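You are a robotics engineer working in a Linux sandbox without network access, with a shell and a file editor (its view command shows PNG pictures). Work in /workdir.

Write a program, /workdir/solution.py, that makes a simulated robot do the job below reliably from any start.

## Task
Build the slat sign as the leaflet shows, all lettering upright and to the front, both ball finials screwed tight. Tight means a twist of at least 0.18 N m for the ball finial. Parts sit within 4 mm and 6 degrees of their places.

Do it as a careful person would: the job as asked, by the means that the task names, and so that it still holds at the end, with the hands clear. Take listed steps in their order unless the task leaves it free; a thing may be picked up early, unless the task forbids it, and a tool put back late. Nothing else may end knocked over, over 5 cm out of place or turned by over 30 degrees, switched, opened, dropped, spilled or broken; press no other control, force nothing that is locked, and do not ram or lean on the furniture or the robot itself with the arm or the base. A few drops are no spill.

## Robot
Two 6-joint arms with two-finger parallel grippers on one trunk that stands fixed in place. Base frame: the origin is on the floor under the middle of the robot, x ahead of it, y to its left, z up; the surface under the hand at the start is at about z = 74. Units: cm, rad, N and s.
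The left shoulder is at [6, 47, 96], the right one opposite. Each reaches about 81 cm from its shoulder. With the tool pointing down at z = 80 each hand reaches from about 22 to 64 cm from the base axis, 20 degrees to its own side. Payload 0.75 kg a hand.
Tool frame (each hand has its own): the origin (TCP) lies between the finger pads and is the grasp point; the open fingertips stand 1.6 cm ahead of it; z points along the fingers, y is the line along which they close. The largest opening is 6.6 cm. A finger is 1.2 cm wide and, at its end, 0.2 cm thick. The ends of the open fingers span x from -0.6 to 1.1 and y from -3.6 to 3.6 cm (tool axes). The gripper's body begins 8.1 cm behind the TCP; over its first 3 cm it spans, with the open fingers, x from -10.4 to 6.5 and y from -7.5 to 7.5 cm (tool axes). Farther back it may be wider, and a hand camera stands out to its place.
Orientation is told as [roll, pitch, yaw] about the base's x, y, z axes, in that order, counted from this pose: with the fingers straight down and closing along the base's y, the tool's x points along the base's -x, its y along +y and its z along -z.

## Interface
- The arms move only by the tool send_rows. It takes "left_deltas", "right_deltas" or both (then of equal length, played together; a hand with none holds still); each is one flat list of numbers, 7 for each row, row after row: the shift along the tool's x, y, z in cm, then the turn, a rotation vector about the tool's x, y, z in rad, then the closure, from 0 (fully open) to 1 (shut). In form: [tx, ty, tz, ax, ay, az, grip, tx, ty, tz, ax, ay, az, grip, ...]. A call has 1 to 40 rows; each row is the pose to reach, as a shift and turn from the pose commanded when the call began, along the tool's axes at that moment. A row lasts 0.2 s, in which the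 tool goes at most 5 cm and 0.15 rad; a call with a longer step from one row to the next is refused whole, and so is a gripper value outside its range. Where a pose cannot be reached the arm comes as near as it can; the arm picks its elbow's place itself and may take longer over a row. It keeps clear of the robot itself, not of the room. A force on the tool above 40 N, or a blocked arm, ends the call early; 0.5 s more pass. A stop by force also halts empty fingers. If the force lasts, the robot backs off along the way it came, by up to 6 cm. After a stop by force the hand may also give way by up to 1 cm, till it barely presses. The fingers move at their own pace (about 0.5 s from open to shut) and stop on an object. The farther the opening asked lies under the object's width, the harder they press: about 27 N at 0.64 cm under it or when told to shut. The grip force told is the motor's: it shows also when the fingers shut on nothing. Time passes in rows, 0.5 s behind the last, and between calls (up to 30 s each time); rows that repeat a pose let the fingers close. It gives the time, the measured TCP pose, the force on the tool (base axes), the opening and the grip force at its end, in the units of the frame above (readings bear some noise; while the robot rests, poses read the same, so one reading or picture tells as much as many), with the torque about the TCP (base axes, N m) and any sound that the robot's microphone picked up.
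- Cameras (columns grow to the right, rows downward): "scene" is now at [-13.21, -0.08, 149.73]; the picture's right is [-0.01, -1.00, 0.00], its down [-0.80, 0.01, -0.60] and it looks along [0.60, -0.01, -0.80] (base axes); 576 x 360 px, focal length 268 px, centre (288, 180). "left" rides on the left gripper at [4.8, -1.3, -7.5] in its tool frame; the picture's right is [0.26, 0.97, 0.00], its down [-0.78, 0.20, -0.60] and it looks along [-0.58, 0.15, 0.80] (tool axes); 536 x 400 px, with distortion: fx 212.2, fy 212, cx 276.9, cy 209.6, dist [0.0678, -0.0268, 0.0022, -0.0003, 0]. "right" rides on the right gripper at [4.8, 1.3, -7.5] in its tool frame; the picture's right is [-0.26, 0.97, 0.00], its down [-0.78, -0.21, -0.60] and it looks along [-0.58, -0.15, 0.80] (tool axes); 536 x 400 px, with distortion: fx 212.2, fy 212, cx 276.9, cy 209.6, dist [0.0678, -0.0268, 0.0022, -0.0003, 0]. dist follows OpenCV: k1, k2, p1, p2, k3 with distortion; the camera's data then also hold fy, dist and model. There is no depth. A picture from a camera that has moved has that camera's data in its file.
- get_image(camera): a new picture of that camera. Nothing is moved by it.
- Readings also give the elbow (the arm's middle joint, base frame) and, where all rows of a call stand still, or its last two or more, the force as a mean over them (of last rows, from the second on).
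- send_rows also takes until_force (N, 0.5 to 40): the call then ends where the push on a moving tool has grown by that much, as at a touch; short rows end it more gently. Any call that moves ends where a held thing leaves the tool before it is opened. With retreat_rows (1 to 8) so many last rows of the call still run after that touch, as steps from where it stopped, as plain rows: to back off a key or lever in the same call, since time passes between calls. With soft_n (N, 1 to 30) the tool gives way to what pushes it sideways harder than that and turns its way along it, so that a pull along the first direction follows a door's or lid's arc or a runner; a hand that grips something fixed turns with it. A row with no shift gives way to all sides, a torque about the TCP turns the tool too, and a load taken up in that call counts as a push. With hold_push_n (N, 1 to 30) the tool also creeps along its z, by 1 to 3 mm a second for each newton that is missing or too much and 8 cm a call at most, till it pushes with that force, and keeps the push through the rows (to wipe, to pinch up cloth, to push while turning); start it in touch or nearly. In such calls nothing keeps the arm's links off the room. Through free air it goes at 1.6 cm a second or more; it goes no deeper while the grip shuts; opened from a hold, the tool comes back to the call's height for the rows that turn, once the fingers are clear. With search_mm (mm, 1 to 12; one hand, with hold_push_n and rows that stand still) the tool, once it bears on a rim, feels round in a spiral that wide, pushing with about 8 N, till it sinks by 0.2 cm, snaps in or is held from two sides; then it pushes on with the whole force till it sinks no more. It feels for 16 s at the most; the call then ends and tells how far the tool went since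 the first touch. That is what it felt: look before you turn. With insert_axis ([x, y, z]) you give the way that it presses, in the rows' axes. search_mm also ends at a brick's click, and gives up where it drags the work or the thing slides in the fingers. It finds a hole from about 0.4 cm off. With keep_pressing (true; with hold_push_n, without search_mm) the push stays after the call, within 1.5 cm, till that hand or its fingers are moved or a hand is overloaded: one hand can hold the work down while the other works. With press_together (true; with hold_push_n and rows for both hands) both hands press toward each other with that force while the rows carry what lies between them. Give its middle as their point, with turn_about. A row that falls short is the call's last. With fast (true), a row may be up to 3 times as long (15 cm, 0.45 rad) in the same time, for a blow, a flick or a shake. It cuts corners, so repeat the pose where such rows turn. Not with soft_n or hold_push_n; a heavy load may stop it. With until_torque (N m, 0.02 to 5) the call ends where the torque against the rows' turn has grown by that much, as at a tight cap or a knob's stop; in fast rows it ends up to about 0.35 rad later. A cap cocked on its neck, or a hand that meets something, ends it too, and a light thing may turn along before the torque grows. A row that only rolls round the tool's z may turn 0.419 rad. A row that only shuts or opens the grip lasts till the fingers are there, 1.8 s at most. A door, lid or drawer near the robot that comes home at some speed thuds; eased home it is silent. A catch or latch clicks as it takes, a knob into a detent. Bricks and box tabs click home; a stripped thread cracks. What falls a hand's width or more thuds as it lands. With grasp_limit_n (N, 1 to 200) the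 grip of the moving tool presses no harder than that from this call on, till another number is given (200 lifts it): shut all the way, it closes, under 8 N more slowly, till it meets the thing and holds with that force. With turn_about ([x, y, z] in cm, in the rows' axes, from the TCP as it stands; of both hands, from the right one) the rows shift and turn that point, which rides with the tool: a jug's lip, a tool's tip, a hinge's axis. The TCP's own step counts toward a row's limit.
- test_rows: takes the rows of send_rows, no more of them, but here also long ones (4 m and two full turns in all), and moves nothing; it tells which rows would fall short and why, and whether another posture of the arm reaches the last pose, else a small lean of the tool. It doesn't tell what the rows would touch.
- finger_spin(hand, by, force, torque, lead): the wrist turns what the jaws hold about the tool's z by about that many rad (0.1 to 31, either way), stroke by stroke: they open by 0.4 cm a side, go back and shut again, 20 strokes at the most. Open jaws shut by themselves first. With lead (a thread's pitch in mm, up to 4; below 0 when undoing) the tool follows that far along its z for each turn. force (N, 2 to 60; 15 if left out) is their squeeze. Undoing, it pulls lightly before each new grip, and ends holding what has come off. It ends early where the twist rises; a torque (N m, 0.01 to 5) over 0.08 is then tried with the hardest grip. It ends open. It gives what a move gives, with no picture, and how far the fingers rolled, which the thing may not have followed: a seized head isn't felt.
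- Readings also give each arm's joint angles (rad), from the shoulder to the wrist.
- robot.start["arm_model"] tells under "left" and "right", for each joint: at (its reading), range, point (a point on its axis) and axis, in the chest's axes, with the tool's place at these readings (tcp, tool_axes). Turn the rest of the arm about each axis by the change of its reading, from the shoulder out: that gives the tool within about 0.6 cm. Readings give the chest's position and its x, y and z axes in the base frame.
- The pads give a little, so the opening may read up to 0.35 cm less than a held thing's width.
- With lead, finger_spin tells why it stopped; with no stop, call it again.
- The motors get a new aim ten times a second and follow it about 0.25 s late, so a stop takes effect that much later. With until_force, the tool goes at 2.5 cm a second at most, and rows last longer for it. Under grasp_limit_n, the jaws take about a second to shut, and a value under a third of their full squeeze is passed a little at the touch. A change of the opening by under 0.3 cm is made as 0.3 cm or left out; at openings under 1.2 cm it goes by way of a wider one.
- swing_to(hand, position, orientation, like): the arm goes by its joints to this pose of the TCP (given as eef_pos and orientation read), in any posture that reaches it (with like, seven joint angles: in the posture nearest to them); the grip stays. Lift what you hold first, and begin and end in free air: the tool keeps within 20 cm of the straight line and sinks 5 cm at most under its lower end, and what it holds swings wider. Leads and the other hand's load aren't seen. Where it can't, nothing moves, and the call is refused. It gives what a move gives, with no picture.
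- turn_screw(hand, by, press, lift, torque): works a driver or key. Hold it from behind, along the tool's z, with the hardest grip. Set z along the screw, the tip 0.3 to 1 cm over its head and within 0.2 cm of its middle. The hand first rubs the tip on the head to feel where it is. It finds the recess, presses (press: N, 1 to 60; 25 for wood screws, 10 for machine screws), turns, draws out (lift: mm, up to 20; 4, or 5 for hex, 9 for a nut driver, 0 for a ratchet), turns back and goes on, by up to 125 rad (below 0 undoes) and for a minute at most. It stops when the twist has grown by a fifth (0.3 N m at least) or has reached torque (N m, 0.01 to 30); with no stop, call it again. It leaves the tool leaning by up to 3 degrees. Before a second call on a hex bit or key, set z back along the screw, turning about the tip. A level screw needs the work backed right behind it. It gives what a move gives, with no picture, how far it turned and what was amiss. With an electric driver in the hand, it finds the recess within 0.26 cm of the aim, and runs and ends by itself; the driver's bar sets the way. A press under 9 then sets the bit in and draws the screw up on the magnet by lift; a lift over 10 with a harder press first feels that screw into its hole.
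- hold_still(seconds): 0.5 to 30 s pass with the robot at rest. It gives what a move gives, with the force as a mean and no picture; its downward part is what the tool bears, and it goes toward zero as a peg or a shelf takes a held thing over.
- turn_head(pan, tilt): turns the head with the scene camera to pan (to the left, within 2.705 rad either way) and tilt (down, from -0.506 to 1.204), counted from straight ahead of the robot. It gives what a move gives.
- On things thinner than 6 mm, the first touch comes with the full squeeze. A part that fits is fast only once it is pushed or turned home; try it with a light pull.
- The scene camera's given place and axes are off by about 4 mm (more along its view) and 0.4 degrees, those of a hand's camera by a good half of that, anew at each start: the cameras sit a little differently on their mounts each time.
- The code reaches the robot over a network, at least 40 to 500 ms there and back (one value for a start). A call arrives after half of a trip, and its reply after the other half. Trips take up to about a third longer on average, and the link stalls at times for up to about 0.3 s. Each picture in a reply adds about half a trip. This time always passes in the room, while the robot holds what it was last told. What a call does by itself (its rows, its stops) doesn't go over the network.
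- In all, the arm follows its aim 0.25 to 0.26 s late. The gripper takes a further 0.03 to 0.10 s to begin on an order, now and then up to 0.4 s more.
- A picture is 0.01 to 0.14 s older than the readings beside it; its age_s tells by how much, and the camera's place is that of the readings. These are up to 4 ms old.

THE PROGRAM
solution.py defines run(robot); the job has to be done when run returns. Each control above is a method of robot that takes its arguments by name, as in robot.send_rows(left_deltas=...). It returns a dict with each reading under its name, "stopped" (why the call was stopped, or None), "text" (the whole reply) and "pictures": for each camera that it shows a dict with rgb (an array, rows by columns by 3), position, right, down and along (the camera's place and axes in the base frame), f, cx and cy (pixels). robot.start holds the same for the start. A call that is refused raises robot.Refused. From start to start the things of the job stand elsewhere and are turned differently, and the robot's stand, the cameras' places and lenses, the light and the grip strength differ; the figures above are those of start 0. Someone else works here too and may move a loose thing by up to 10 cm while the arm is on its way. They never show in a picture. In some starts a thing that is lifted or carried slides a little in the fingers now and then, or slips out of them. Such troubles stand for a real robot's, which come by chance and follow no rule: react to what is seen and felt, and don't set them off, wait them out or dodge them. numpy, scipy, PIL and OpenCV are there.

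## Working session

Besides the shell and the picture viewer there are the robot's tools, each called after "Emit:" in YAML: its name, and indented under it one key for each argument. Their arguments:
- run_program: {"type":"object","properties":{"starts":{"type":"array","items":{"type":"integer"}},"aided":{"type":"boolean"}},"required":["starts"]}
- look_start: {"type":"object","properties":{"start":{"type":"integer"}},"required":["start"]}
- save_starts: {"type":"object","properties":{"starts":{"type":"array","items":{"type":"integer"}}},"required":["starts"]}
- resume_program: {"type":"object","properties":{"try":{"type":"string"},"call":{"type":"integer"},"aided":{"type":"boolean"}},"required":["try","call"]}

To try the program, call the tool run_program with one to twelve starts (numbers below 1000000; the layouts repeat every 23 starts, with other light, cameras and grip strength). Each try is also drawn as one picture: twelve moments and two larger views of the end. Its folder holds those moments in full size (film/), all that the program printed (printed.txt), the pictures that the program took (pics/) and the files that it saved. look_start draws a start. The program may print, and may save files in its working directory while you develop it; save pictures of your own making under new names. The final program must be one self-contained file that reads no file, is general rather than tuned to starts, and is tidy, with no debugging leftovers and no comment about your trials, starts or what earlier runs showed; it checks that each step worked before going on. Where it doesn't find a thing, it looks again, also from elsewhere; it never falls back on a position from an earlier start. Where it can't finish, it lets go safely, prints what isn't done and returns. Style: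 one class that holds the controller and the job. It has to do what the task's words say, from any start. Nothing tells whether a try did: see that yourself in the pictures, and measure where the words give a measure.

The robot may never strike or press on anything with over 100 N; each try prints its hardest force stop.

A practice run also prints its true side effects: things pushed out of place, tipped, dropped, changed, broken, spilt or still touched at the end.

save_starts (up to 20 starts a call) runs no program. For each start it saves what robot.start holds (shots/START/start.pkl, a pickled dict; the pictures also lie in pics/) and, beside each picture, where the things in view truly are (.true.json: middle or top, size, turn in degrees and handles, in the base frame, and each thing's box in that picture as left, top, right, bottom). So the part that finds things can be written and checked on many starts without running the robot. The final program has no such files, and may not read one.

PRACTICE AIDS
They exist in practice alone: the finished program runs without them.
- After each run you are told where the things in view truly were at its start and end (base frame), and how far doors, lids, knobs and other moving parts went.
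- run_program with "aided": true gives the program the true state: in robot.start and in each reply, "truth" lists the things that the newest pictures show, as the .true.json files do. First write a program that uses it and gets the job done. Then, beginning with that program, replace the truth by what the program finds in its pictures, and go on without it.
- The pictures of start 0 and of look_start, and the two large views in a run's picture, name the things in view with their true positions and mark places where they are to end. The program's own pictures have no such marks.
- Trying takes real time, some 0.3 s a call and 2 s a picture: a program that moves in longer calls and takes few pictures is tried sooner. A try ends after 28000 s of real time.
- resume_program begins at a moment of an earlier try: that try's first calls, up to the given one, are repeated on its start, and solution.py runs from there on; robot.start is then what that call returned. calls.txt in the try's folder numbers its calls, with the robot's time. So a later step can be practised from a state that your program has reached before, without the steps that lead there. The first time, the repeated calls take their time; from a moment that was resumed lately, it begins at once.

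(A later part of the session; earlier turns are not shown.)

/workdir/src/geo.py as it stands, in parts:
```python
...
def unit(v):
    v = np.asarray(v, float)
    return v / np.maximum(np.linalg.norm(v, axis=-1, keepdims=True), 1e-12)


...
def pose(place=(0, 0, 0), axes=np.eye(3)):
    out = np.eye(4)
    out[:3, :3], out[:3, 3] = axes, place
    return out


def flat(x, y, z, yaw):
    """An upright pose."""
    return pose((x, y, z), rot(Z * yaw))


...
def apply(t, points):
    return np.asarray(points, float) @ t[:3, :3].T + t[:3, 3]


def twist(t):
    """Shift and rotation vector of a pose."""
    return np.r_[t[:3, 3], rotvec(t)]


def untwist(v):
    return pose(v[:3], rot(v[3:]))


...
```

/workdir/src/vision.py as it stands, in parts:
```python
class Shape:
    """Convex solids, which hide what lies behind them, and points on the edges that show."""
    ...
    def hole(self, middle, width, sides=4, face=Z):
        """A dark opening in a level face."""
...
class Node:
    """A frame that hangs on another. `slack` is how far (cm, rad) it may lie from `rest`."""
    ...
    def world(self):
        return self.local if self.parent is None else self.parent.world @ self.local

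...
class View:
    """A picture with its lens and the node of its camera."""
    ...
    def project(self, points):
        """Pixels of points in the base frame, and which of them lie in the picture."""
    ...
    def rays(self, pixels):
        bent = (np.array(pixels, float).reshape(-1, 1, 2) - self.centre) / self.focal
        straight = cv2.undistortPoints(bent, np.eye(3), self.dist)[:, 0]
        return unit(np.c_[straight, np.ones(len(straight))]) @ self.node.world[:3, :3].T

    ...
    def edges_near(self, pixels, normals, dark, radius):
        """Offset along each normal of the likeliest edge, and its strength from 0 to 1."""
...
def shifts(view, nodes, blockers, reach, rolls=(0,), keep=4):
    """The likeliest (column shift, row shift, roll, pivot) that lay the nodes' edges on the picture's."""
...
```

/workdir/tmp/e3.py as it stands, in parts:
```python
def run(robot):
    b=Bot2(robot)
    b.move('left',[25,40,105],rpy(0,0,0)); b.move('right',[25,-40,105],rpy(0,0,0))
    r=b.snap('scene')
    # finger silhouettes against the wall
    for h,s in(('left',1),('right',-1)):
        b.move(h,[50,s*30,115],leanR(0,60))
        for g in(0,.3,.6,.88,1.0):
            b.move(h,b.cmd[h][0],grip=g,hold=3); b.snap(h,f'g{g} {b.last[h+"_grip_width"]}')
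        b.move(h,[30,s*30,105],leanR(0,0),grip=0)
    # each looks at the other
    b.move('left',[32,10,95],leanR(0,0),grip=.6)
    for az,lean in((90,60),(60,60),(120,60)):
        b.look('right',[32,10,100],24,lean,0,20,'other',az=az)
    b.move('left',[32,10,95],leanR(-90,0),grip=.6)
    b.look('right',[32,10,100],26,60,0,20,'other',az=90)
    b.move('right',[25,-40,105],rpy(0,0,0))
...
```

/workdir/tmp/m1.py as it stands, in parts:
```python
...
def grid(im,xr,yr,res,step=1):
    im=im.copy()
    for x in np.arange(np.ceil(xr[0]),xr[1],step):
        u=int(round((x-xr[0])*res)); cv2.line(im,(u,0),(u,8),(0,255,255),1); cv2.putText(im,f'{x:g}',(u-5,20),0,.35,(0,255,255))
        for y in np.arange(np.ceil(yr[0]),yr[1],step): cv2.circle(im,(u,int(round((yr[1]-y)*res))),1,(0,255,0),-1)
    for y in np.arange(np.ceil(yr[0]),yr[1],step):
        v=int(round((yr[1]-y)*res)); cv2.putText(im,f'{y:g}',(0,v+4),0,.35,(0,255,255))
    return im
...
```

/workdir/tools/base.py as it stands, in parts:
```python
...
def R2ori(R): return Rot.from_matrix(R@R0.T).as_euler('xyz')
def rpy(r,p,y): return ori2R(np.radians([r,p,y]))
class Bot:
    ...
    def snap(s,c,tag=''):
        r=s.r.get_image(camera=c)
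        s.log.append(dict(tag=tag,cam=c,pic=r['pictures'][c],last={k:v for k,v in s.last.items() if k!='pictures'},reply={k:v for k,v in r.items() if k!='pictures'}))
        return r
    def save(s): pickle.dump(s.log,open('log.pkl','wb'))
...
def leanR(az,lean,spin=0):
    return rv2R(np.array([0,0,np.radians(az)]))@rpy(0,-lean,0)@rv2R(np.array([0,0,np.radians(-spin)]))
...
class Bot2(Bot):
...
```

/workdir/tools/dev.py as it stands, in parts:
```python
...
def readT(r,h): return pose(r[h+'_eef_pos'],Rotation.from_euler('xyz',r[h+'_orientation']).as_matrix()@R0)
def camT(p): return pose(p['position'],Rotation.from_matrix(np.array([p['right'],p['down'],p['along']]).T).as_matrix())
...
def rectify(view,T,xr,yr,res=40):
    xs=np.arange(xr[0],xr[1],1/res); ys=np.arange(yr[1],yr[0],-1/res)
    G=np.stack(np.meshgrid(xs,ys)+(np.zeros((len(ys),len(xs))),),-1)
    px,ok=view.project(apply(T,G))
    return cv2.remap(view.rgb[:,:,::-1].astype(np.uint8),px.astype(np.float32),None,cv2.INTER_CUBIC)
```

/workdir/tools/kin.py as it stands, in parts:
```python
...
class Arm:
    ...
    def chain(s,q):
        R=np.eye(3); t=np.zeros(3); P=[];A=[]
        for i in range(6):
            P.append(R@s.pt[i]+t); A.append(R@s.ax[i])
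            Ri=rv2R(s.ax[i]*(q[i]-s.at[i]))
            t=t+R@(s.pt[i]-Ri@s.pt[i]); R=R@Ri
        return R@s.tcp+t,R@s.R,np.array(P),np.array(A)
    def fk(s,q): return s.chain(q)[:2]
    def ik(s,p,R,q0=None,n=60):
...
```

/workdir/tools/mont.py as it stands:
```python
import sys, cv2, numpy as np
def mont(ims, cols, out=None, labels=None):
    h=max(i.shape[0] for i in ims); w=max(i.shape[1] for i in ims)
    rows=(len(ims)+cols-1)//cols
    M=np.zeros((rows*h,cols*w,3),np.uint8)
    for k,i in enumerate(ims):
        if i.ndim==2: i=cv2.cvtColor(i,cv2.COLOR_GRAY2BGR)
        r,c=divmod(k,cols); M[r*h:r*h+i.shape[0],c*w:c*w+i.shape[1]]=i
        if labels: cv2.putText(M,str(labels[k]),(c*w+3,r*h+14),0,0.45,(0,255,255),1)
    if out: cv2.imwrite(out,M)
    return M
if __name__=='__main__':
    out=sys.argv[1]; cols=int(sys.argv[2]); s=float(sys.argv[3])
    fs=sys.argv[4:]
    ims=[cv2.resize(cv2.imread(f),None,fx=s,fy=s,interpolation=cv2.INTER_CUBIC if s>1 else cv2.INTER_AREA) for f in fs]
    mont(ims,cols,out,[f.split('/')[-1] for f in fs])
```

```bash
cd /workdir; cat > tmp/b2.py <<'E'
exec(open('/workdir/tools/dev.py').read())
run=sys.argv[1]
L=pickle.load(open(run+'/log.pkl','rb')); tr=L[0]['reply']['truth']
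things=[]
for t in tr:
    s=np.array(t['size'])/2
    if 'star' in t['name']: continue
    sh=Shape()
    if 'post' in t['name']: sh.box([-1.2,-1.2,-9.2],[1.2,1.2,9.4])
    elif 'foot' in t['name']:
        sh.box([-11.5,-4.25,-1.8],[11.5,4.25,1.8]); [sh.hole(np.array([x,0,1.8]),1.6) for x in(-8.9,8.9)]
    elif 'rail' in t['name']:
        sh.box(-s,s); [sh.hole(np.array([x,0,.7]),.88) for x in(-4.8,0,4.8)]; [sh.hole(np.array([x,0,.7]),.8,10) for x in(-8.9,8.9)]
    else: sh.box(-s,s)
    sl=[.04,.04,.03,.02,.002,.006] if 'slat' in t['name'] else [.04,.04,.01,.002,.002,.006]
    if 'post' in t['name']: sl=[.04,.04,.01,.005,.005,.006]
    things.append(Node(flat(*t['centre'],t['yaw']*DEG),sl,sh,name=t['name']))
views=[]
for i,l in enumerate(L):
    if l['cam']=='scene': hand=Node(camT(l['pic']),[.4,.4,.6,.007,.007,.007]); v=View(l['pic'],hand)
    else:
        T=readT(l['last'],l['cam']); hand=Node(T,[.6]*3+[.05]*3); v=View(l['pic'],Node(inv(T)@camT(l['pic']),parent=hand))
    v.hand=hand; v.l=l; views.append(v)
for h in ['left','right']:
    m=(np.percentile([v.rgb.max(2) for v in views if v.l['cam']==h],85,axis=0)<85).astype(np.uint8)
    m=cv2.dilate(m,np.ones((7,7),np.uint8))
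    for v in views:
        if v.l['cam']==h: v.mask=m
_h=View.hidden
def hid(self,points,blockers):
    o=_h(self,points,blockers)
    if hasattr(self,'mask') and len(points):
        px=self.project(points)[0].round().astype(int); o|=self.mask[px[:,1],px[:,0]]>0
    return o
View.hidden=hid
sl=[t.slack.copy() for t in things]
for t in things: t.slack=np.zeros(6)
for i,v in enumerate(views):
    best=None; T0=v.hand.local.copy()
    near=[t for t in things if np.linalg.norm(t.world[:3,3]-v.node.world[:3,3])<(45 if i else 200)]
    for du,dv,roll,piv in shifts(v,near,things,26,np.arange(-6,7,2)*DEG):
        v.hand.local=T0.copy()
        a,b=v.rays([piv,piv+[du,dv]]); C=v.node.world
        Rr=rot(np.cross(b,a))@rot(-b*roll)
        v.hand.local=pose(C[:3,3],Rr@C[:3,:3])@inv(C)@T0
        sc=fit([(v,t) for t in things],lambda v:things,(6,4,3,3,2,1.5))
        s=sc[:,0]@sc[:,1]
        if best is None or s>best[0]: best=(s,v.hand.local.copy(),sc[:,0].sum())
    v.hand.local=best[1]
for t,s in zip(things,sl): t.slack=s
sc=fit([(v,t) for v in views for t in things],lambda v:things,(3,2,2,1.5,1.5))
out=[]
for i,v in enumerate(views):
    s=sc.reshape(len(views),-1,2)[i]
    out.append((v.l['cam'],v.l['last'],v.hand.rest,v.hand.local,v.hand.spread,s[:,0]@s[:,1]/s[:,0].sum(),v.node.local))
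print(np.array([o[5] for o in out]))
pickle.dump((out,[(t.name,t.world) for t in things]),open(run+'/cal.pkl','wb'))
E
(python3 tmp/b2.py runs/007_start0 & python3 tmp/b2.py runs/007_start10; wait; python3 tmp/b2.py runs/007_start17)
cat > tmp/c1.py <<'E'
exec(open('/workdir/tools/dev.py').read())
from kin import Arm
from scipy.optimize import least_squares
MASS=[(1,.79,[.02,0,.68]),]
def torque(a,q):
    p,R,P,A=a.chain(q)
    ms=[(1,.79,P[1]+.7*(P[2]-P[1])),(2,.32,(P[2]+P[3])/2),(3,.41,(P[3]+P[4])/2),(4,.115,P[4]+.65*(P[5]-P[4])),(5,.6,p-R[:,2]*10.5-R[:,0]*1.0)]
    return np.array([sum(A[j]@np.cross((c-P[j])/100,[0,0,-9.81*m]) for k,m,c in ms if k>=j) for j in range(6)])
if __name__=='__main__':
  for s in [0,10,17]:
    st=pickle.load(open(f'shots/{s}/start.pkl','rb'))
    D=pickle.load(open(f'runs/007_start{s}/steps.pkl','rb')); out,_=pickle.load(open(f'runs/007_start{s}/cal.pkl','rb'))
    for h in['left','right']:
        a=Arm(st,h); E=[];S=[];TQ=[]
        for hh,q0,qc,l in D:
            if hh!=h: continue
            T=readT(l,h); q,_=a.ik(T[:3,3],T[:3,:3],qc)
            E.append(qc-q); S.append(np.where(np.abs(qc-q0)>.05,np.sign(qc-q0),np.nan)); TQ.append(torque(a,q))
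        E,S,TQ=map(np.array,(E,S,TQ)); print('start',s,h)
        for j in range(6):
            k=np.isfinite(S[:,j]); M=np.c_[np.ones(k.sum()),TQ[k,j],S[k,j]]; x=np.linalg.lstsq(M,E[k,j]*1000,rcond=1e-6)[0]
            print('  j',j,'const,per Nm,dead',x,'rms',np.std(M@x-E[k,j]*1000).round(1),'tq range',TQ[:,j].min().round(2),TQ[:,j].max().round(2))
        O=[o for o in out if o[0]==h and o[5]>.6]
        Q=[a.ik(o[2][:3,3],o[2][:3,:3],np.array(o[1][h+'_joint angles'])[a.keep])[0] for o in O]; TQ=np.array([torque(a,q) for q in Q])
        for name,use in[('off',0),('off+flex',1),('+backlash',2)]:
            def res(x):
                r=[]
                for o,q,t in zip(O,Q,TQ):
                    dq=x[:6]+(x[12:18]*t if use>0 else 0)+(x[18:24]*np.tanh(t/.05) if use>1 else 0)
                    r.append(twist(inv(o[3])@pose(*a.fk(q+dq))@untwist(x[6:12]))/[.1,.1,.1,.004,.004,.004])
                return np.r_[np.ravel(r),x[:6]/.05,x[6:12]/[.2,.2,.2,.005,.005,.005],x[12:18]/.02,x[18:]/.02]
            x=least_squares(res,np.zeros(24),loss='soft_l1').x; r=res(x)[:-24].reshape(-1,6)
            print('  ',name,len(O),'rms mm/deg',np.sqrt((r**2).mean(0))*[1,1,1,.23,.23,.23],'off',x[:6]/DEG,'cam',x[6:12]/[.1,.1,.1,DEG,DEG,DEG],'flex',x[12:18]/DEG,'bl',x[18:]/DEG)
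E
python3 tmp/c1.py
```

```text
[0.74 0.84 0.85 0.86 0.86 0.84 0.88 0.81 0.64 0.63 0.89 0.89 0.9  0.82 0.41 0.86 0.72 0.22 0.86 0.75 0.79 0.85 0.59 0.78 0.77 0.77 0.5  0.78 0.76 0.42 0.81 0.73 0.7  0.82 0.73 0.72 0.43 0.76 0.62
 0.58 0.69 0.45 0.52 0.76 0.87]
[0.73 0.82 0.79 0.81 0.79 0.81 0.83 0.77 0.8  0.78 0.79 0.84 0.8  0.77 0.71 0.84 0.74 0.79 0.8  0.74 0.82 0.76 0.8  0.52 0.72 0.67 0.74 0.73 0.67 0.71 0.72 0.68 0.76 0.77 0.64 0.82 0.76 0.72 0.44
 0.73 0.75 0.72 0.51 0.68 0.51]
[0.75 0.75 0.74 0.74 0.55 0.78 0.81 0.78 0.8  0.8  0.8  0.69 0.7  0.74 0.73 0.67 0.76 0.76 0.74 0.65 0.71 0.73 0.72 0.69 0.68 0.65 0.74 0.65 0.69 0.69 0.6  0.67 0.57 0.53 0.61 0.59 0.57 0.61 0.61
 0.65 0.63 0.64 0.61 0.62 0.62]
start 0 left
  j 0 const,per Nm,dead [-0.22  0.    5.26] rms 2.3 tq range 0.0 0.0
  j 1 const,per Nm,dead [ 3.33 -3.24 10.66] rms 1.9 tq range 1.68 8.78
  j 2 const,per Nm,dead [-1.59 -2.95  7.62] rms 2.5 tq range 2.86 3.65
  j 3 const,per Nm,dead [-0.48 -6.42  1.36] rms 3.5 tq range -0.17 0.34
  j 4 const,per Nm,dead [  2.18 -23.02   0.69] rms 3.0 tq range -0.11 0.33
  j 5 const,per Nm,dead [-0.75 92.29  5.79] rms 5.1 tq range -0.04 0.04
   off 22 rms mm/deg [0.42 0.68 0.83 0.24 0.2  0.06] off [-0.    0.06 -0.06  0.22  0.34  1.68] cam [ 0.49  1.94 -1.44  0.23  0.16 -0.01] flex [0. 0. 0. 0. 0. 0.] bl [0. 0. 0. 0. 0. 0.]
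   off+flex 22 rms mm/deg [0.44 0.68 0.79 0.23 0.2  0.06] off [ 0.01 -0.09  0.15  0.16  0.35  1.71] cam [ 0.4   1.92 -1.22  0.23  0.17 -0.01] flex [-0.    0.02 -0.06  0.38 -0.06  0.2 ] bl [0. 0. 0. 0. 0. 0.]
   +backlash 22 rms mm/deg [0.44 0.67 0.79 0.23 0.2  0.06] off [ 0.02 -0.1   0.13  0.13  0.37  1.71] cam [ 0.39  1.91 -1.11  0.24  0.17 -0.01] flex [-0.    0.02 -0.06  0.37 -0.02  0.03] bl [ 0.   -0.02  0.02  0.03 -0.    0.12]
start 0 right
  j 0 const,per Nm,dead [0.34 0.   4.67] rms 2.5 tq range 0.0 0.0
  j 1 const,per Nm,dead [-2.9  -1.74  5.42] rms 3.2 tq range 1.61 6.48
  j 2 const,per Nm,dead [ 3.73 -4.21  6.32] rms 3.4 tq range 1.62 3.48
  j 3 const,per Nm,dead [ 1.41 -8.97  1.83] rms 3.2 tq range -0.36 0.32
  j 4 const,per Nm,dead [  0.12 -10.82   1.41] rms 3.5 tq range -0.42 0.27
  j 5 const,per Nm,dead [0.11 6.08 4.63] rms 4.7 tq range -0.04 0.03
   off 18 rms mm/deg [1.81 1.14 2.51 0.34 0.19 0.15] off [-1.04 -0.03  0.14  3.13 -0.36  1.02] cam [ 0.74 -1.46 -8.74 -0.1   0.18  0.01] flex [0. 0. 0. 0. 0. 0.] bl [0. 0. 0. 0. 0. 0.]
   off+flex 18 rms mm/deg [1.76 1.13 1.91 0.31 0.23 0.18] off [-1.04 -0.61  0.08  3.28 -0.32  0.98] cam [ 0.4  -1.88 -8.96 -0.03  0.18  0.01] flex [-0.    0.13  0.04  0.79  0.41  0.45] bl [0. 0. 0. 0. 0. 0.]
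   +backlash 18 rms mm/deg [1.75 1.13 1.91 0.3  0.23 0.17] off [-1.04 -0.57  0.07  3.3  -0.27  1.06] cam [ 0.44 -1.88 -8.74 -0.02  0.18  0.01] flex [0.   0.13 0.03 0.82 0.64 0.03] bl [ 0.   -0.09  0.01  0.05 -0.03  0.42]
start 10 left
  j 0 const,per Nm,dead [0.75 0.   4.1 ] rms 1.7 tq range 0.0 0.0
  j 1 const,per Nm,dead [ 5.37 -3.45 10.78] rms 2.5 tq range 1.64 7.86
  j 2 const,per Nm,dead [-16.97   2.19   6.75] rms 3.0 tq range 2.81 3.63
  j 3 const,per Nm,dead [  0.63 -14.38   1.83] rms 2.4 tq range -0.36 0.32
  j 4 const,per Nm,dead [  0.43 -18.06   2.27] rms 3.0 tq range -0.17 0.24
  j 5 const,per Nm,dead [ 1.31 58.25  5.81] rms 3.9 tq range -0.03 0.02
   off 19 rms mm/deg [5.64 3.86 2.69 0.17 0.32 0.17] off [-2.35 -1.62  2.1   7.2  -2.64 -0.26] cam [-1.24  0.06 -2.28 -0.02 -0.02  0.  ] flex [0. 0. 0. 0. 0. 0.] bl [0. 0. 0. 0. 0. 0.]
   off+flex 19 rms mm/deg [5.33 3.78 2.47 0.25 0.34 0.09] off [-2.33 -2.6   1.53  7.05 -2.45 -0.26] cam [-1.52 -0.19 -1.25  0.04 -0.07  0.  ] flex [ 0.    0.13  0.18  1.21 -0.1  -0.14] bl [0. 0. 0. 0. 0. 0.]
   +backlash 19 rms mm/deg [5.35 3.78 2.47 0.25 0.35 0.09] off [-2.33 -2.28  1.43  7.05 -2.49 -0.27] cam [-1.52 -0.19 -1.34  0.04 -0.07  0.  ] flex [-0.    0.13  0.15  1.12 -0.24 -0.01] bl [-0.   -0.29  0.21  0.01  0.05 -0.12]
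start 10 right
  j 0 const,per Nm,dead [0.25 0.   4.52] rms 1.9 tq range 0.0 0.0
  j 1 const,per Nm,dead [ 1.42 -3.03  9.27] rms 2.5 tq range 1.63 6.85
  j 2 const,per Nm,dead [-6.32 -0.96  8.35] rms 3.2 tq range 1.85 3.62
  j 3 const,per Nm,dead [ -1.26 -20.22   1.9 ] rms 2.7 tq range -0.33 0.31
  j 4 const,per Nm,dead [-0.39  3.65  3.34] rms 2.9 tq range -0.39 0.25
  j 5 const,per Nm,dead [ 0.56 35.27  4.88] rms 4.2 tq range -0.04 0.03
   off 16 rms mm/deg [2.7  2.02 3.41 0.38 0.39 0.16] off [ 1.81 -0.28  0.79 -4.52 -2.01  2.29] cam [-0.43  0.05 -6.98  0.42 -0.39  0.02] flex [0. 0. 0. 0. 0. 0.] bl [0. 0. 0. 0. 0. 0.]
   off+flex 16 rms mm/deg [2.62 1.84 2.7  0.43 0.44 0.18] off [ 1.81 -1.21 -0.01 -4.52 -2.13  2.3 ] cam [-0.64  0.72 -7.19  0.28 -0.37  0.02] flex [-0.    0.17  0.29  0.27  0.71  0.16] bl [0. 0. 0. 0. 0. 0.]
   +backlash 16 rms mm/deg [2.65 1.86 2.71 0.43 0.44 0.18] off [ 1.8  -1.05  0.1  -4.52 -2.13  2.29] cam [-0.6   0.75 -7.12  0.26 -0.38  0.02] flex [0.   0.17 0.25 0.37 0.23 0.03] bl [-0.   -0.16  0.02 -0.03  0.13  0.13]
start 17 left
  j 0 const,per Nm,dead [-0.04  0.    4.87] rms 2.7 tq range 0.0 0.0
  j 1 const,per Nm,dead [-1.96 -2.5  11.33] rms 2.9 tq range 1.69 7.88
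  j 2 const,per Nm,dead [-35.88   8.3    9.95] rms 4.6 tq range 2.84 3.63
  j 3 const,per Nm,dead [  0.63 -12.77   2.41] rms 3.4 tq range -0.38 0.31
  j 4 const,per Nm,dead [  0.36 -11.56   1.72] rms 4.0 tq range -0.17 0.25
  j 5 const,per Nm,dead [  0.59 155.68   3.48] rms 4.9 tq range -0.03 0.02
   off 21 rms mm/deg [2.5  1.96 0.54 0.15 0.17 0.06] off [-1.49 -0.05 -0.11  3.58  1.1   0.77] cam [-1.72 -0.29  0.86 -0.   -0.06 -0.01] flex [0. 0. 0. 0. 0. 0.] bl [0. 0. 0. 0. 0. 0.]
   off+flex 21 rms mm/deg [2.47 1.95 0.53 0.14 0.17 0.05] off [-1.48 -0.01 -0.12  3.59  1.07  0.78] cam [-1.57 -0.3   0.7   0.01 -0.01 -0.01] flex [-0.   -0.    0.01 -0.43 -0.12 -0.04] bl [0. 0. 0. 0. 0. 0.]
   +backlash 21 rms mm/deg [2.47 1.95 0.53 0.13 0.16 0.05] off [-1.48 -0.01 -0.3   3.59  1.08  0.78] cam [-1.56 -0.26  0.58  0.01 -0.01 -0.01] flex [ 0.   -0.    0.08 -0.48  0.52 -0.01] bl [ 0.   -0.   -0.05  0.   -0.15 -0.03]
start 17 right
  j 0 const,per Nm,dead [0.61 0.   6.21] rms 3.1 tq range 0.0 0.0
  j 1 const,per Nm,dead [-3.61 -2.03  8.02] rms 3.1 tq range 1.58 6.42
  j 2 const,per Nm,dead [-9.15  0.56  8.22] rms 2.8 tq range 2.44 3.61
  j 3 const,per Nm,dead [ 0.64 -8.4   2.64] rms 2.9 tq range -0.33 0.33
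  j 4 const,per Nm,dead [ -1.45 -18.77   1.52] rms 3.2 tq range -0.28 0.26
  j 5 const,per Nm,dead [ 1.11 26.18  3.93] rms 5.4 tq range -0.04 0.03
   off 18 rms mm/deg [2.96 2.95 2.32 0.88 0.63 0.43] off [-0.04  1.3  -1.68 -0.1   2.85  0.59] cam [ 0.24  2.07 -5.57  0.55  0.56  0.01] flex [0. 0. 0. 0. 0. 0.] bl [0. 0. 0. 0. 0. 0.]
   off+flex 18 rms mm/deg [2.85 2.89 2.18 0.96 0.62 0.35] off [-0.02  1.69 -0.15 -0.15  3.02  0.54] cam [ 0.42  2.23 -5.52  0.36  0.53  0.01] flex [ 0.   -0.08 -0.53 -1.06  1.75  0.45] bl [0. 0. 0. 0. 0. 0.]
   +backlash 18 rms mm/deg [2.86 2.93 2.17 0.97 0.63 0.3 ] off [ 0.    1.53 -0.18 -0.09  3.01  0.57] cam [ 0.5   2.29 -5.79  0.38  0.58  0.01] flex [-0.   -0.08 -0.51  0.06  0.88  0.02] bl [ 0.    0.22 -0.03 -0.34  0.13  0.33]
```

```bash
cd /workdir; cat > tmp/c2.py <<'E'
exec(open('tmp/c1.py').read().split("if __name__")[0])
for s in [0,10,17]:
    st=pickle.load(open(f'shots/{s}/start.pkl','rb')); out,_=pickle.load(open(f'runs/007_start{s}/cal.pkl','rb'))
    for h in['left','right']:
        a=Arm(st,h); print('start',s,h)
        O=[o for o in out if o[0]==h and o[5]>.6]
        Q=[a.ik(o[2][:3,3],o[2][:3,:3],np.array(o[1][h+'_joint angles'])[a.keep])[0] for o in O]; TQ=np.array([torque(a,q) for q in Q])
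        W=[np.linalg.cholesky(np.linalg.inv(o[4]+np.diag([.03]*3+[.001]*3)**2)).T for o in O]
        for name,use in[('off+base',0),('+flex',1),('+backlash',2)]:
            def raw(x):
                r=[]
                for o,q,t in zip(O,Q,TQ):
                    dq=x[:6]+(x[12:18]*t if use>0 else 0)+(x[18:24]*np.tanh(t/.05) if use>1 else 0)
                    r.append(twist(inv(o[3])@pose(x[24:27])@pose(*a.fk(q+dq))@untwist(x[6:12])))
                return np.array(r)
            def res(x):
                return np.r_[np.ravel([w@r for w,r in zip(W,raw(x))]),x[:6]/.05,x[6:12]/[.2,.2,.2,.005,.005,.005],x[12:18]/.02,x[18:24]/.02,x[24:]/2]
            x=least_squares(res,np.zeros(27),loss='cauchy').x; r=raw(x)
            print('  ',name,len(O),'med mm/deg',np.median(np.abs(r),0)*1.48/[.1,.1,.1,DEG,DEG,DEG],'off',x[:6]/DEG,'cam',x[6:12]/[.1,.1,.1,DEG,DEG,DEG],'base',x[24:],*(['flex',x[12:18]/DEG,'bl',x[18:24]/DEG] if use==2 else []))
E
python3 tmp/c2.py
```

```text
start 0 left
   off+base 22 med mm/deg [0.32 0.53 0.89 0.14 0.17 0.07] off [-0.24  0.07 -0.13  0.24  0.32  1.43] cam [ 0.64  1.87 -1.06  0.18  0.17 -0.01] base [-0.16 -0.07 -0.02]
   +flex 22 med mm/deg [0.34 0.48 0.91 0.15 0.16 0.07] off [-0.25  0.22 -0.1   0.25  0.33  1.43] cam [ 0.61  1.88 -0.92  0.17  0.18 -0.01] base [-0.2  -0.03  0.  ]
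   +backlash 22 med mm/deg [0.28 0.5  0.9  0.16 0.16 0.07] off [-0.26  0.19 -0.06  0.24  0.33  1.41] cam [ 0.66  1.86 -1.    0.18  0.16 -0.01] base [-0.19 -0.04  0.  ] flex [ 0.   -0.01 -0.06 -0.21 -0.16  0.1 ] bl [ 0.    0.03 -0.01  0.05  0.04  0.  ]
start 0 right
   off+base 18 med mm/deg [1.05 1.5  1.35 0.45 0.14 0.11] off [-1.46  0.67 -0.77  3.19 -0.28  0.63] cam [-0.73 -2.41 -3.53 -0.11  0.2   0.01] base [-0.8  -0.1   0.35]
   +flex 18 med mm/deg [0.99 1.33 0.77 0.19 0.09 0.13] off [-1.57  1.13 -1.22  3.19 -0.35  0.55] cam [-0.18 -2.86 -2.54 -0.1  -0.08  0.01] base [-0.85  0.04  0.73]
   +backlash 18 med mm/deg [0.95 1.42 0.94 0.18 0.09 0.11] off [-1.56  1.11 -1.17  3.25 -0.42  0.54] cam [-0.04 -2.56 -1.73 -0.12 -0.06  0.01] base [-0.9  -0.01  0.86] flex [-0.   -0.01  0.14  0.76  0.83 -0.  ] bl [-0.    0.16 -0.16  0.11 -0.09  0.28]
start 10 left
   off+base 19 med mm/deg [0.62 0.5  1.18 0.2  0.21 0.07] off [-2.13 -0.32  0.02  7.1  -1.92 -0.07] cam [-1.31 -0.28 -0.91 -0.01 -0.11  0.  ] base [-0.57  0.71  0.03]
   +flex 19 med mm/deg [0.54 0.66 0.99 0.24 0.24 0.08] off [-2.01 -0.16  0.52  7.09 -1.81  0.06] cam [-1.25 -0.31 -1.7   0.02 -0.11 -0.  ] base [-0.55  0.81 -0.07]
   +backlash 19 med mm/deg [0.51 0.66 0.96 0.22 0.22 0.06] off [-2.   -0.19  0.48  7.08 -1.78  0.08] cam [-1.22 -0.31 -2.04  0.03 -0.12 -0.  ] base [-0.54  0.8  -0.14] flex [ 0.   -0.   -0.24 -0.49 -0.25  0.  ] bl [-0.   -0.03  0.07  0.02  0.07  0.06]
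start 10 right
   off+base 16 med mm/deg [1.72 1.38 0.94 0.45 0.4  0.11] off [ 0.8   0.65 -0.52 -4.1  -1.58  1.09] cam [ 0.98 -0.75 -3.14  0.09 -0.63  0.01] base [-0.81  0.39  0.26]
   +flex 16 med mm/deg [1.46 1.96 1.03 0.49 0.31 0.17] off [ 0.48  0.13 -0.61 -4.16 -2.    0.83] cam [ 0.55 -0.61 -0.97  0.26 -0.43  0.01] base [-0.89  0.67  0.47]
   +backlash 16 med mm/deg [1.43 1.84 1.06 0.49 0.33 0.16] off [ 0.45  0.16 -0.55 -4.15 -2.    0.8 ] cam [ 0.51 -0.56 -0.87  0.27 -0.44  0.01] base [-0.92  0.69  0.48] flex [ 0.    0.03  0.18  0.19  0.01 -0.01] bl [-0.    0.03 -0.09  0.03  0.   -0.06]
start 17 left
   off+base 21 med mm/deg [0.65 0.51 0.33 0.13 0.11 0.05] off [-1.38  0.07 -0.19  3.68  1.2   0.81] cam [-1.75 -0.82  0.32 -0.1  -0.14 -0.01] base [0.13 0.12 0.01]
   +flex 21 med mm/deg [0.71 0.37 0.36 0.07 0.12 0.05] off [-1.38 -0.11 -0.11  3.62  1.23  0.86] cam [-2.04 -0.61 -0.61  0.01  0.09 -0.01] base [ 0.05  0.13 -0.24]
   +backlash 21 med mm/deg [0.63 0.35 0.39 0.07 0.11 0.05] off [-1.39 -0.08 -0.22  3.62  1.25  0.85] cam [-2.04 -0.51 -0.39 -0.    0.08 -0.01] base [ 0.03  0.14 -0.21] flex [ 0.    0.01 -0.02 -0.76  0.68 -0.  ] bl [-0.   -0.01 -0.03  0.02 -0.13  0.08]
start 17 right
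   off+base 18 med mm/deg [2.81 2.17 2.27 0.65 0.78 0.35] off [-0.32  0.54  0.13 -0.01  1.57 -0.05] cam [ 1.81  1.89 -0.56  0.27 -0.05 -0.  ] base [0.44 0.07 0.74]
   +flex 18 med mm/deg [2.08 2.14 2.76 0.36 0.82 0.18] off [-0.41 -0.35  1.39  0.35  1.47 -0.28] cam [ 1.64  2.87 -0.42  0.31 -0.14 -0.  ] base [0.93 0.12 0.82]
   +backlash 18 med mm/deg [2.1  1.7  2.41 0.49 0.55 0.15] off [-0.27  0.13  0.8   0.21  1.4  -0.03] cam [ 1.36  1.59  0.38  0.15  0.09 -0.  ] base [0.72 0.07 1.07] flex [-0.    0.05 -0.08  1.77  0.73 -0.01] bl [-0.    0.02  0.12 -0.24  0.08  0.5 ]
```

```bash
cd /workdir
cat > tmp/m4.py <<'E'
exec(open('tmp/c1.py').read().split("if __name__")[0])
exec('def grid'+open('tmp/m1.py').read().split("def grid")[1].split('def R(')[0])
st=pickle.load(open('shots/0/start.pkl','rb')); L=pickle.load(open('runs/006_start0/log.pkl','rb'))
cal={'left':([-0.24,0.07,-0.13,0.24,0.32,1.43],[0.64,1.87,-1.06,0.18,0.17,-0.01],[-0.16,-0.07,-0.02]),'right':([-1.46,0.67,-0.77,3.19,-0.28,0.63],[-0.73,-2.41,-3.53,-0.11,0.2,0.01],[-0.8,-0.1,0.35])}
def tool(l,h):
    a=Arm(st,h); T=readT(l['last'],h); q=a.ik(T[:3,3],T[:3,:3],np.array(l['last'][h+'_joint angles'])[a.keep])[0]
    return pose(cal[h][2])@pose(*a.fk(q+np.array(cal[h][0])*DEG))
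def mount(l): return untwist(np.array(cal[l['cam']][1])*[.1,.1,.1,DEG,DEG,DEG])@inv(readT(l['last'],l['cam']))@camT(l['pic'])
def view(i):
    l=L[i]; v=View(l['pic'],Node(tool(l,l['cam'])@mount(l))); v.rgb=np.clip(255*(v.rgb/160)**.6,0,255); return v
if __name__=='__main__':
    ims=[]
    for i,ax in[(11,np.array([X,-Z,Y]).T),(13,np.array([X,-Z,Y]).T),(14,np.array([Y,-Z,-X]).T)]:
        T=tool(L[i],'left'); print(apply(inv(T),view(i).node.world[:3,3]))
        ims.append(grid(rectify(view(i),T@pose((0,0,0),ax),(-13,11),(-3,24),24),(-13,11),(-3,24),24,2))
    mont(ims,3,'tmp/a.png')
E
python3 tmp/m4.py
```

```text
[  2.87 -24.41 -10.1 ]
[-12.21 -21.04 -10.  ]
[-25.76   0.4  -10.04]
```

View /workdir/tmp/a.png

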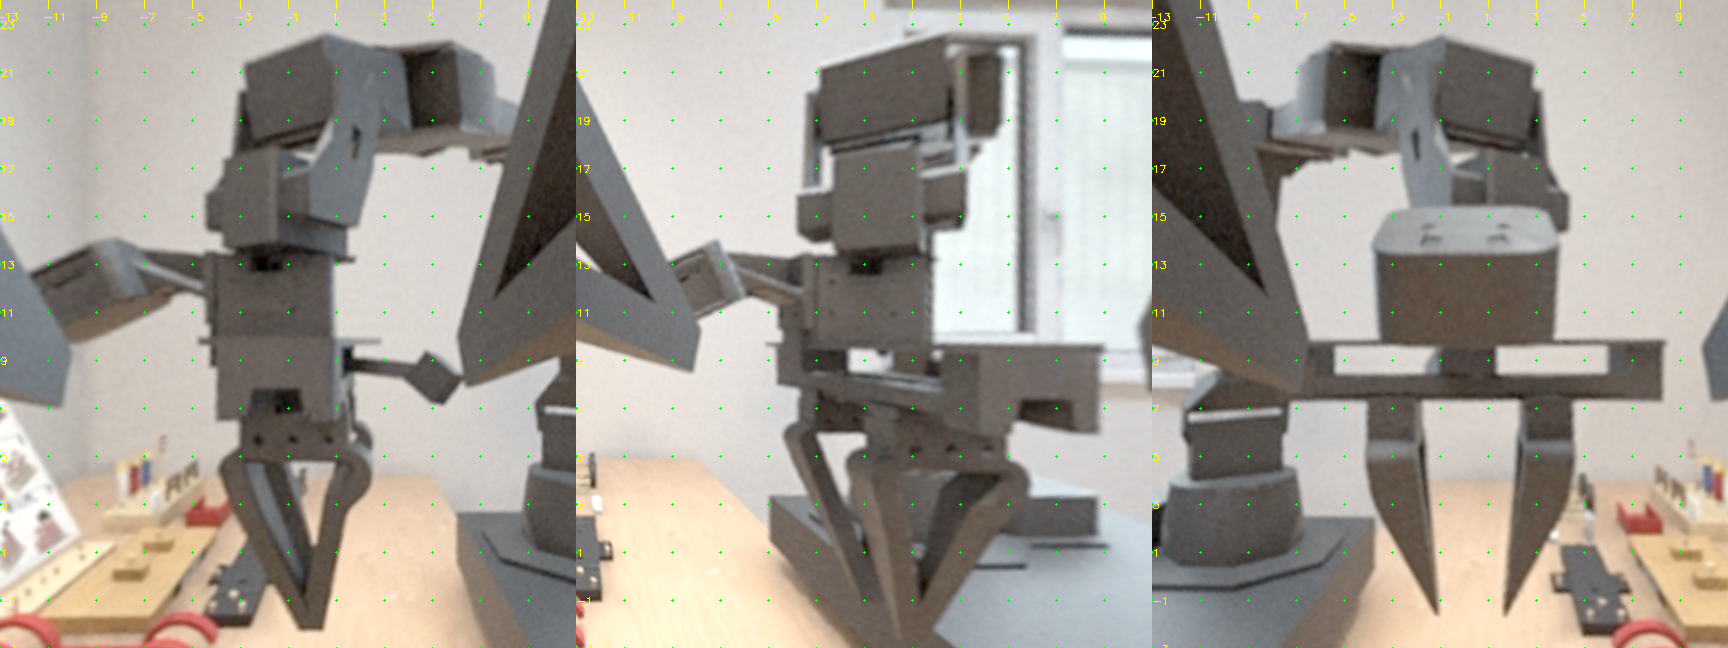

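```bash
cd /workdir; cat > tmp/m5.py <<'E'
exec(open('tmp/m4.py').read().split("if __name__=='__main__':\n    ims")[0])
ims=[]
for i,sg in[(1,1),(1,-1),(2,1),(2,-1),(6,1),(6,-1),(7,1),(7,-1)]:
    l=L[i]; v=View(l['pic'],Node(mount(l))); v.rgb=np.clip(255*(v.rgb/160)**.6,0,255)
    w=l['last'][l['cam']+'_grip_width']
    im=grid(rectify(v,pose((0,sg*w/2,0),np.array([X,-Z,Y]).T),(-4,4),(-2.5,6),50),(-4,4),(-2.5,6),50)
    cv2.putText(im,f'{l["cam"]} {w} {sg}',(20,410),0,.5,(0,255,255)); ims.append(im)
mont(ims,4,'tmp/a.png')
E
python3 tmp/m5.py
```

```text
(no output)
```

View /workdir/tmp/a.png

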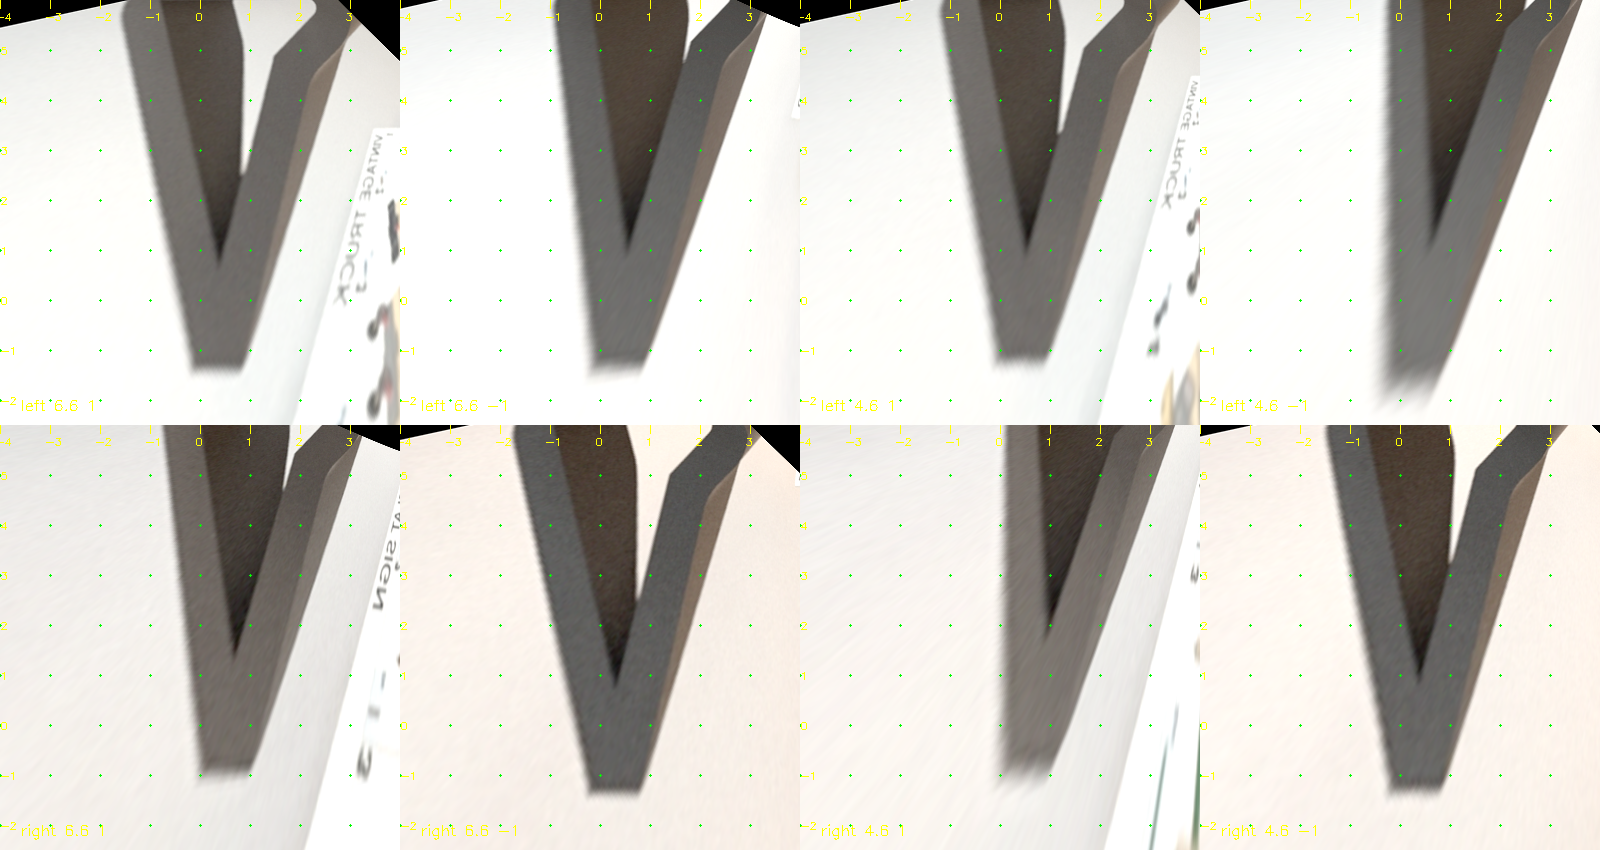

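```bash
cd /workdir; cat > tmp/m6.py <<'E'
exec(open('tmp/m4.py').read().split("if __name__=='__main__':\n    ims")[0])
idx=[1,2,3,4,6,7,8,9]
V={i:View(L[i]['pic'],Node(mount(L[i]))) for i in idx}
M={i:mount(L[i]) for i in idx}
# params: a0(3) b0x, a1(x,y) at z=-4, b1(x,y) at z=-2, tip outer thickness
x0=np.array([-.27,.06,1.6,.75, -2.2,.35, 2.0,1.6, .1]+[0]*12,float)
def edges(x,w,sg):
    a0=np.array([x[0],x[1],x[2]]); b0=np.array([x[3],x[1],x[2]]); a1=np.array([x[4],x[5],-4]); b1=np.array([x[6],x[7],-2]); bo=b0+[0,x[8],0]
    E=[np.linspace(a0,a1,24)[1:],np.linspace(a0,b0,7)[1:-1],np.linspace(bo,b1,18)[1:]]
    return [(e+[0,w/2,0])*[1,sg,1] for e in E]
def setcam(x,i): V[i].node.local=untwist(x[9:15] if i<6 else x[15:21])@M[i]
x=x0.copy()
for rad in [10,8,6,4,3,2,2]:
    obs=[]
    for i in idx:
        setcam(x,i); w=L[i]['last'][L[i]['cam']+'_grip_width']
        for sg in(1,-1):
            for k,e in enumerate(edges(x,w,sg)):
                if k==0 and w/2+.1<sg*V[i].node.local[1,3]+.4: continue
                if k==1 and w/2<sg*V[i].node.local[1,3]+1.5: continue
                px,ok=V[i].project(e); n=unit(px[-1]-px[0])@np.array([[0,1],[-1,0]]); N=np.tile(n,(len(px),1))
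                c=V[i].project(np.array([[.2,(w/2+.5)*sg,-.6]]))[0][0]; dk=np.sign((c-px.mean(0))@n)*np.ones(len(px))
                off,s=V[i].edges_near(px,N,dk,rad); obs.append((i,w,sg,k,n,px@n+off,s*ok))
    def res(x):
        r=[]
        for i,w,sg,k,n,g,s in obs:
            setcam(x,i); r+=list((V[i].project(edges(x,w,sg)[k])[0]@n-g)*s)
        return np.r_[r,(x[2]-1.6)/.005,(x[0]+x[3]-.5)/.02,x[9:]/np.tile([.15,.15,.15,.003,.003,.003],2)]
    x=least_squares(res,x,loss='cauchy',f_scale=rad/3).x
    print(rad,x,np.median(np.abs(res(x))))
ims=[]
for i in [1,3,4,6,8,9]:
    setcam(x,i); im=np.clip(255*(V[i].rgb[:,:,::-1]/160)**.6,0,255).astype(np.uint8).copy(); w=L[i]['last'][L[i]['cam']+'_grip_width']
    for sg in(1,-1):
        for e in edges(x,w,sg):
            for p in V[i].project(e)[0]: cv2.circle(im,tuple((p*16).astype(int)),16,(0,0,255),-1,cv2.LINE_AA,4)
        pts=np.array([[-.27,0,1.6],[.77,0,1.6],[-.27,.2,1.6],[.77,.2,1.6],[-2.5,.35,-4.8],[-2.3,2.2,-4.8],[2.0,1.7,-2],[2.0,.2,-2],[-1.6,1.7,-2]]),np.array([[x,y,z] for y in(.25,2.4) for x,z in[(1.7,-2),(2.85,-3.2),(3.0,-4.6),(2.3,-7.6),(-2.7,-7.6),(-2.5,-4.6)]])
        for P in pts:
            px=V[i].project((P+[0,w/2,0])*[1,sg,1])[0]; cv2.polylines(im,[cv2.convexHull(px.astype(np.int32))],True,(0,200,0),1)
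    ims.append(im)
mont(ims,3,'tmp/a.png')
E
python3 tmp/m6.py
```

```text
10 [-0.24  0.02  1.6   0.74 -2.3   0.57  1.45  2.21  0.21 -0.09 -0.04  0.21 -0.01  0.   -0.   -0.08 -0.04  0.29 -0.   -0.    0.01] 0.2813218234607753
8 [-0.24  0.04  1.6   0.74 -2.26  0.58  1.46  1.7   0.16 -0.06 -0.05  0.15 -0.01  0.   -0.   -0.06 -0.05  0.29 -0.   -0.    0.  ] 0.2842709770990216
6 [-0.24  0.03  1.6   0.74 -2.26  0.58  1.45  1.82  0.18 -0.06 -0.05  0.16 -0.01  0.   -0.   -0.06 -0.05  0.3  -0.   -0.    0.  ] 0.25802475565682137
4 [-0.24  0.03  1.6   0.74 -2.27  0.58  1.44  1.84  0.18 -0.07 -0.05  0.18 -0.01  0.   -0.01 -0.07 -0.05  0.31 -0.   -0.    0.  ] 0.2480366620639245
3 [-0.24  0.03  1.6   0.74 -2.27  0.58  1.44  1.85  0.18 -0.07 -0.05  0.18 -0.01  0.   -0.01 -0.07 -0.05  0.32 -0.   -0.    0.  ] 0.23707265715930248
2 [-0.23  0.03  1.6   0.73 -2.27  0.58  1.43  1.85  0.19 -0.08 -0.05  0.19 -0.01  0.   -0.01 -0.08 -0.05  0.33 -0.   -0.    0.  ] 0.22595672014233514
2 [-0.23  0.03  1.6   0.73 -2.27  0.58  1.43  1.85  0.19 -0.08 -0.05  0.2  -0.01  0.   -0.01 -0.08 -0.05  0.33  0.   -0.    0.  ] 0.21957465739953363
```

View /workdir/tmp/a.png

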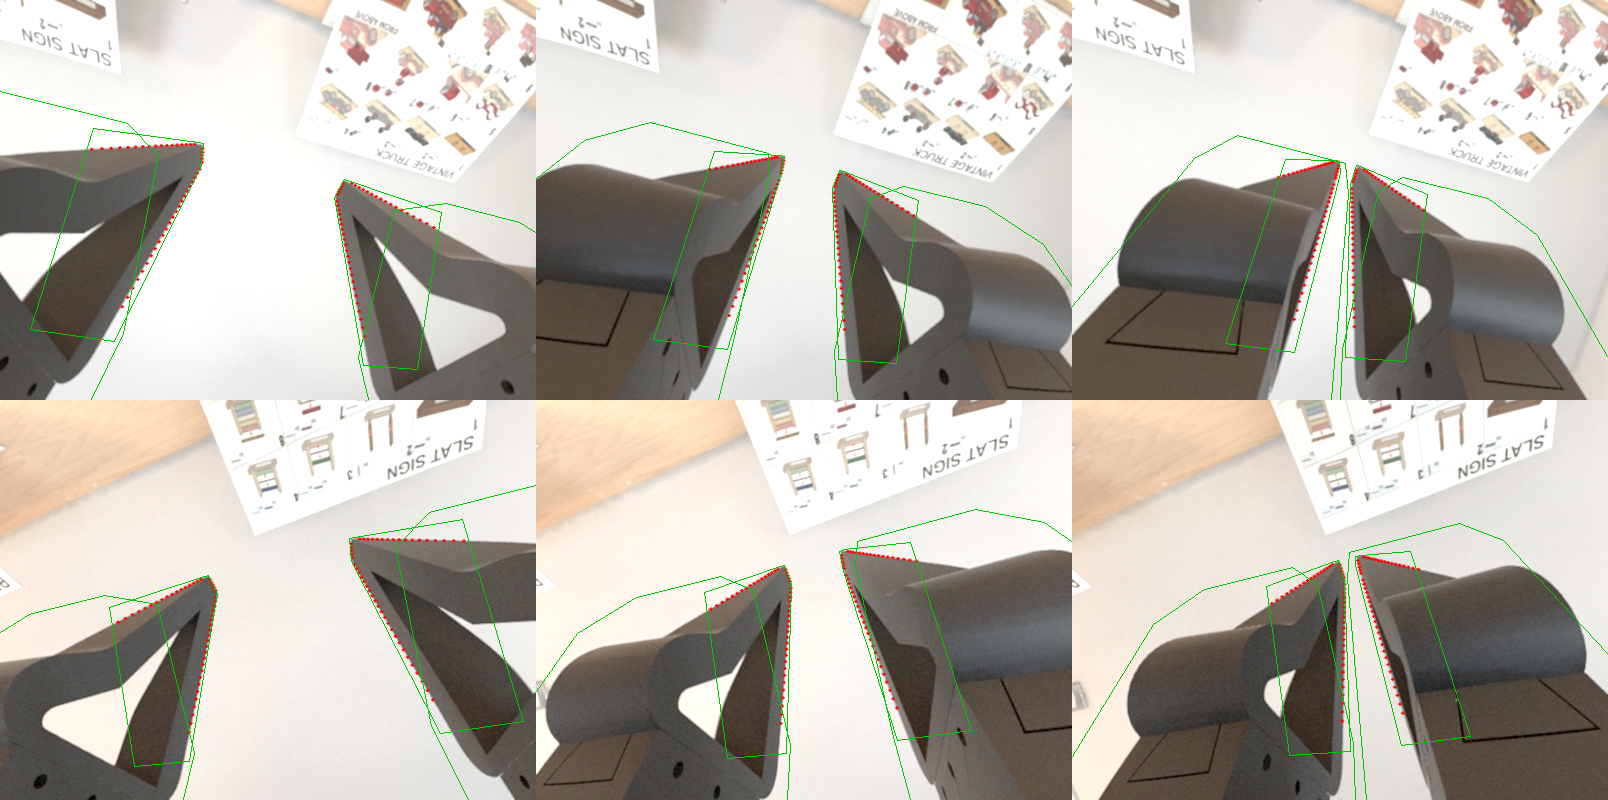

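```bash
cd /workdir
cat > tmp/e5.py <<'E'
def run(robot):
    b=Bot2(robot)
    for h,s in(('left',1),('right',-1)):
        b.last=robot.swing_to(hand=h,position=[20,52*s,105],orientation=[0,0,0]); b.cmd[h]=(np.array([20,52.*s,105]),rpy(0,0,0))
    robot.turn_head(pan=0,tilt=0.85)
    r=b.snap('scene')
    y=[t for t in r['truth'] if t['name']=='red star']
    y=y[0]['centre'][1]+20 if y else -12
    p=np.array([56,y-2,102.]); R=leanR(10,50)
    b.last=robot.swing_to(hand='right',position=list(p),orientation=list(R2ori(R)))
    b.snap('right')
    b.save()
E
cat tools/kin.py tools/base.py tmp/e5.py > solution.py
```

```text
(no output)
```

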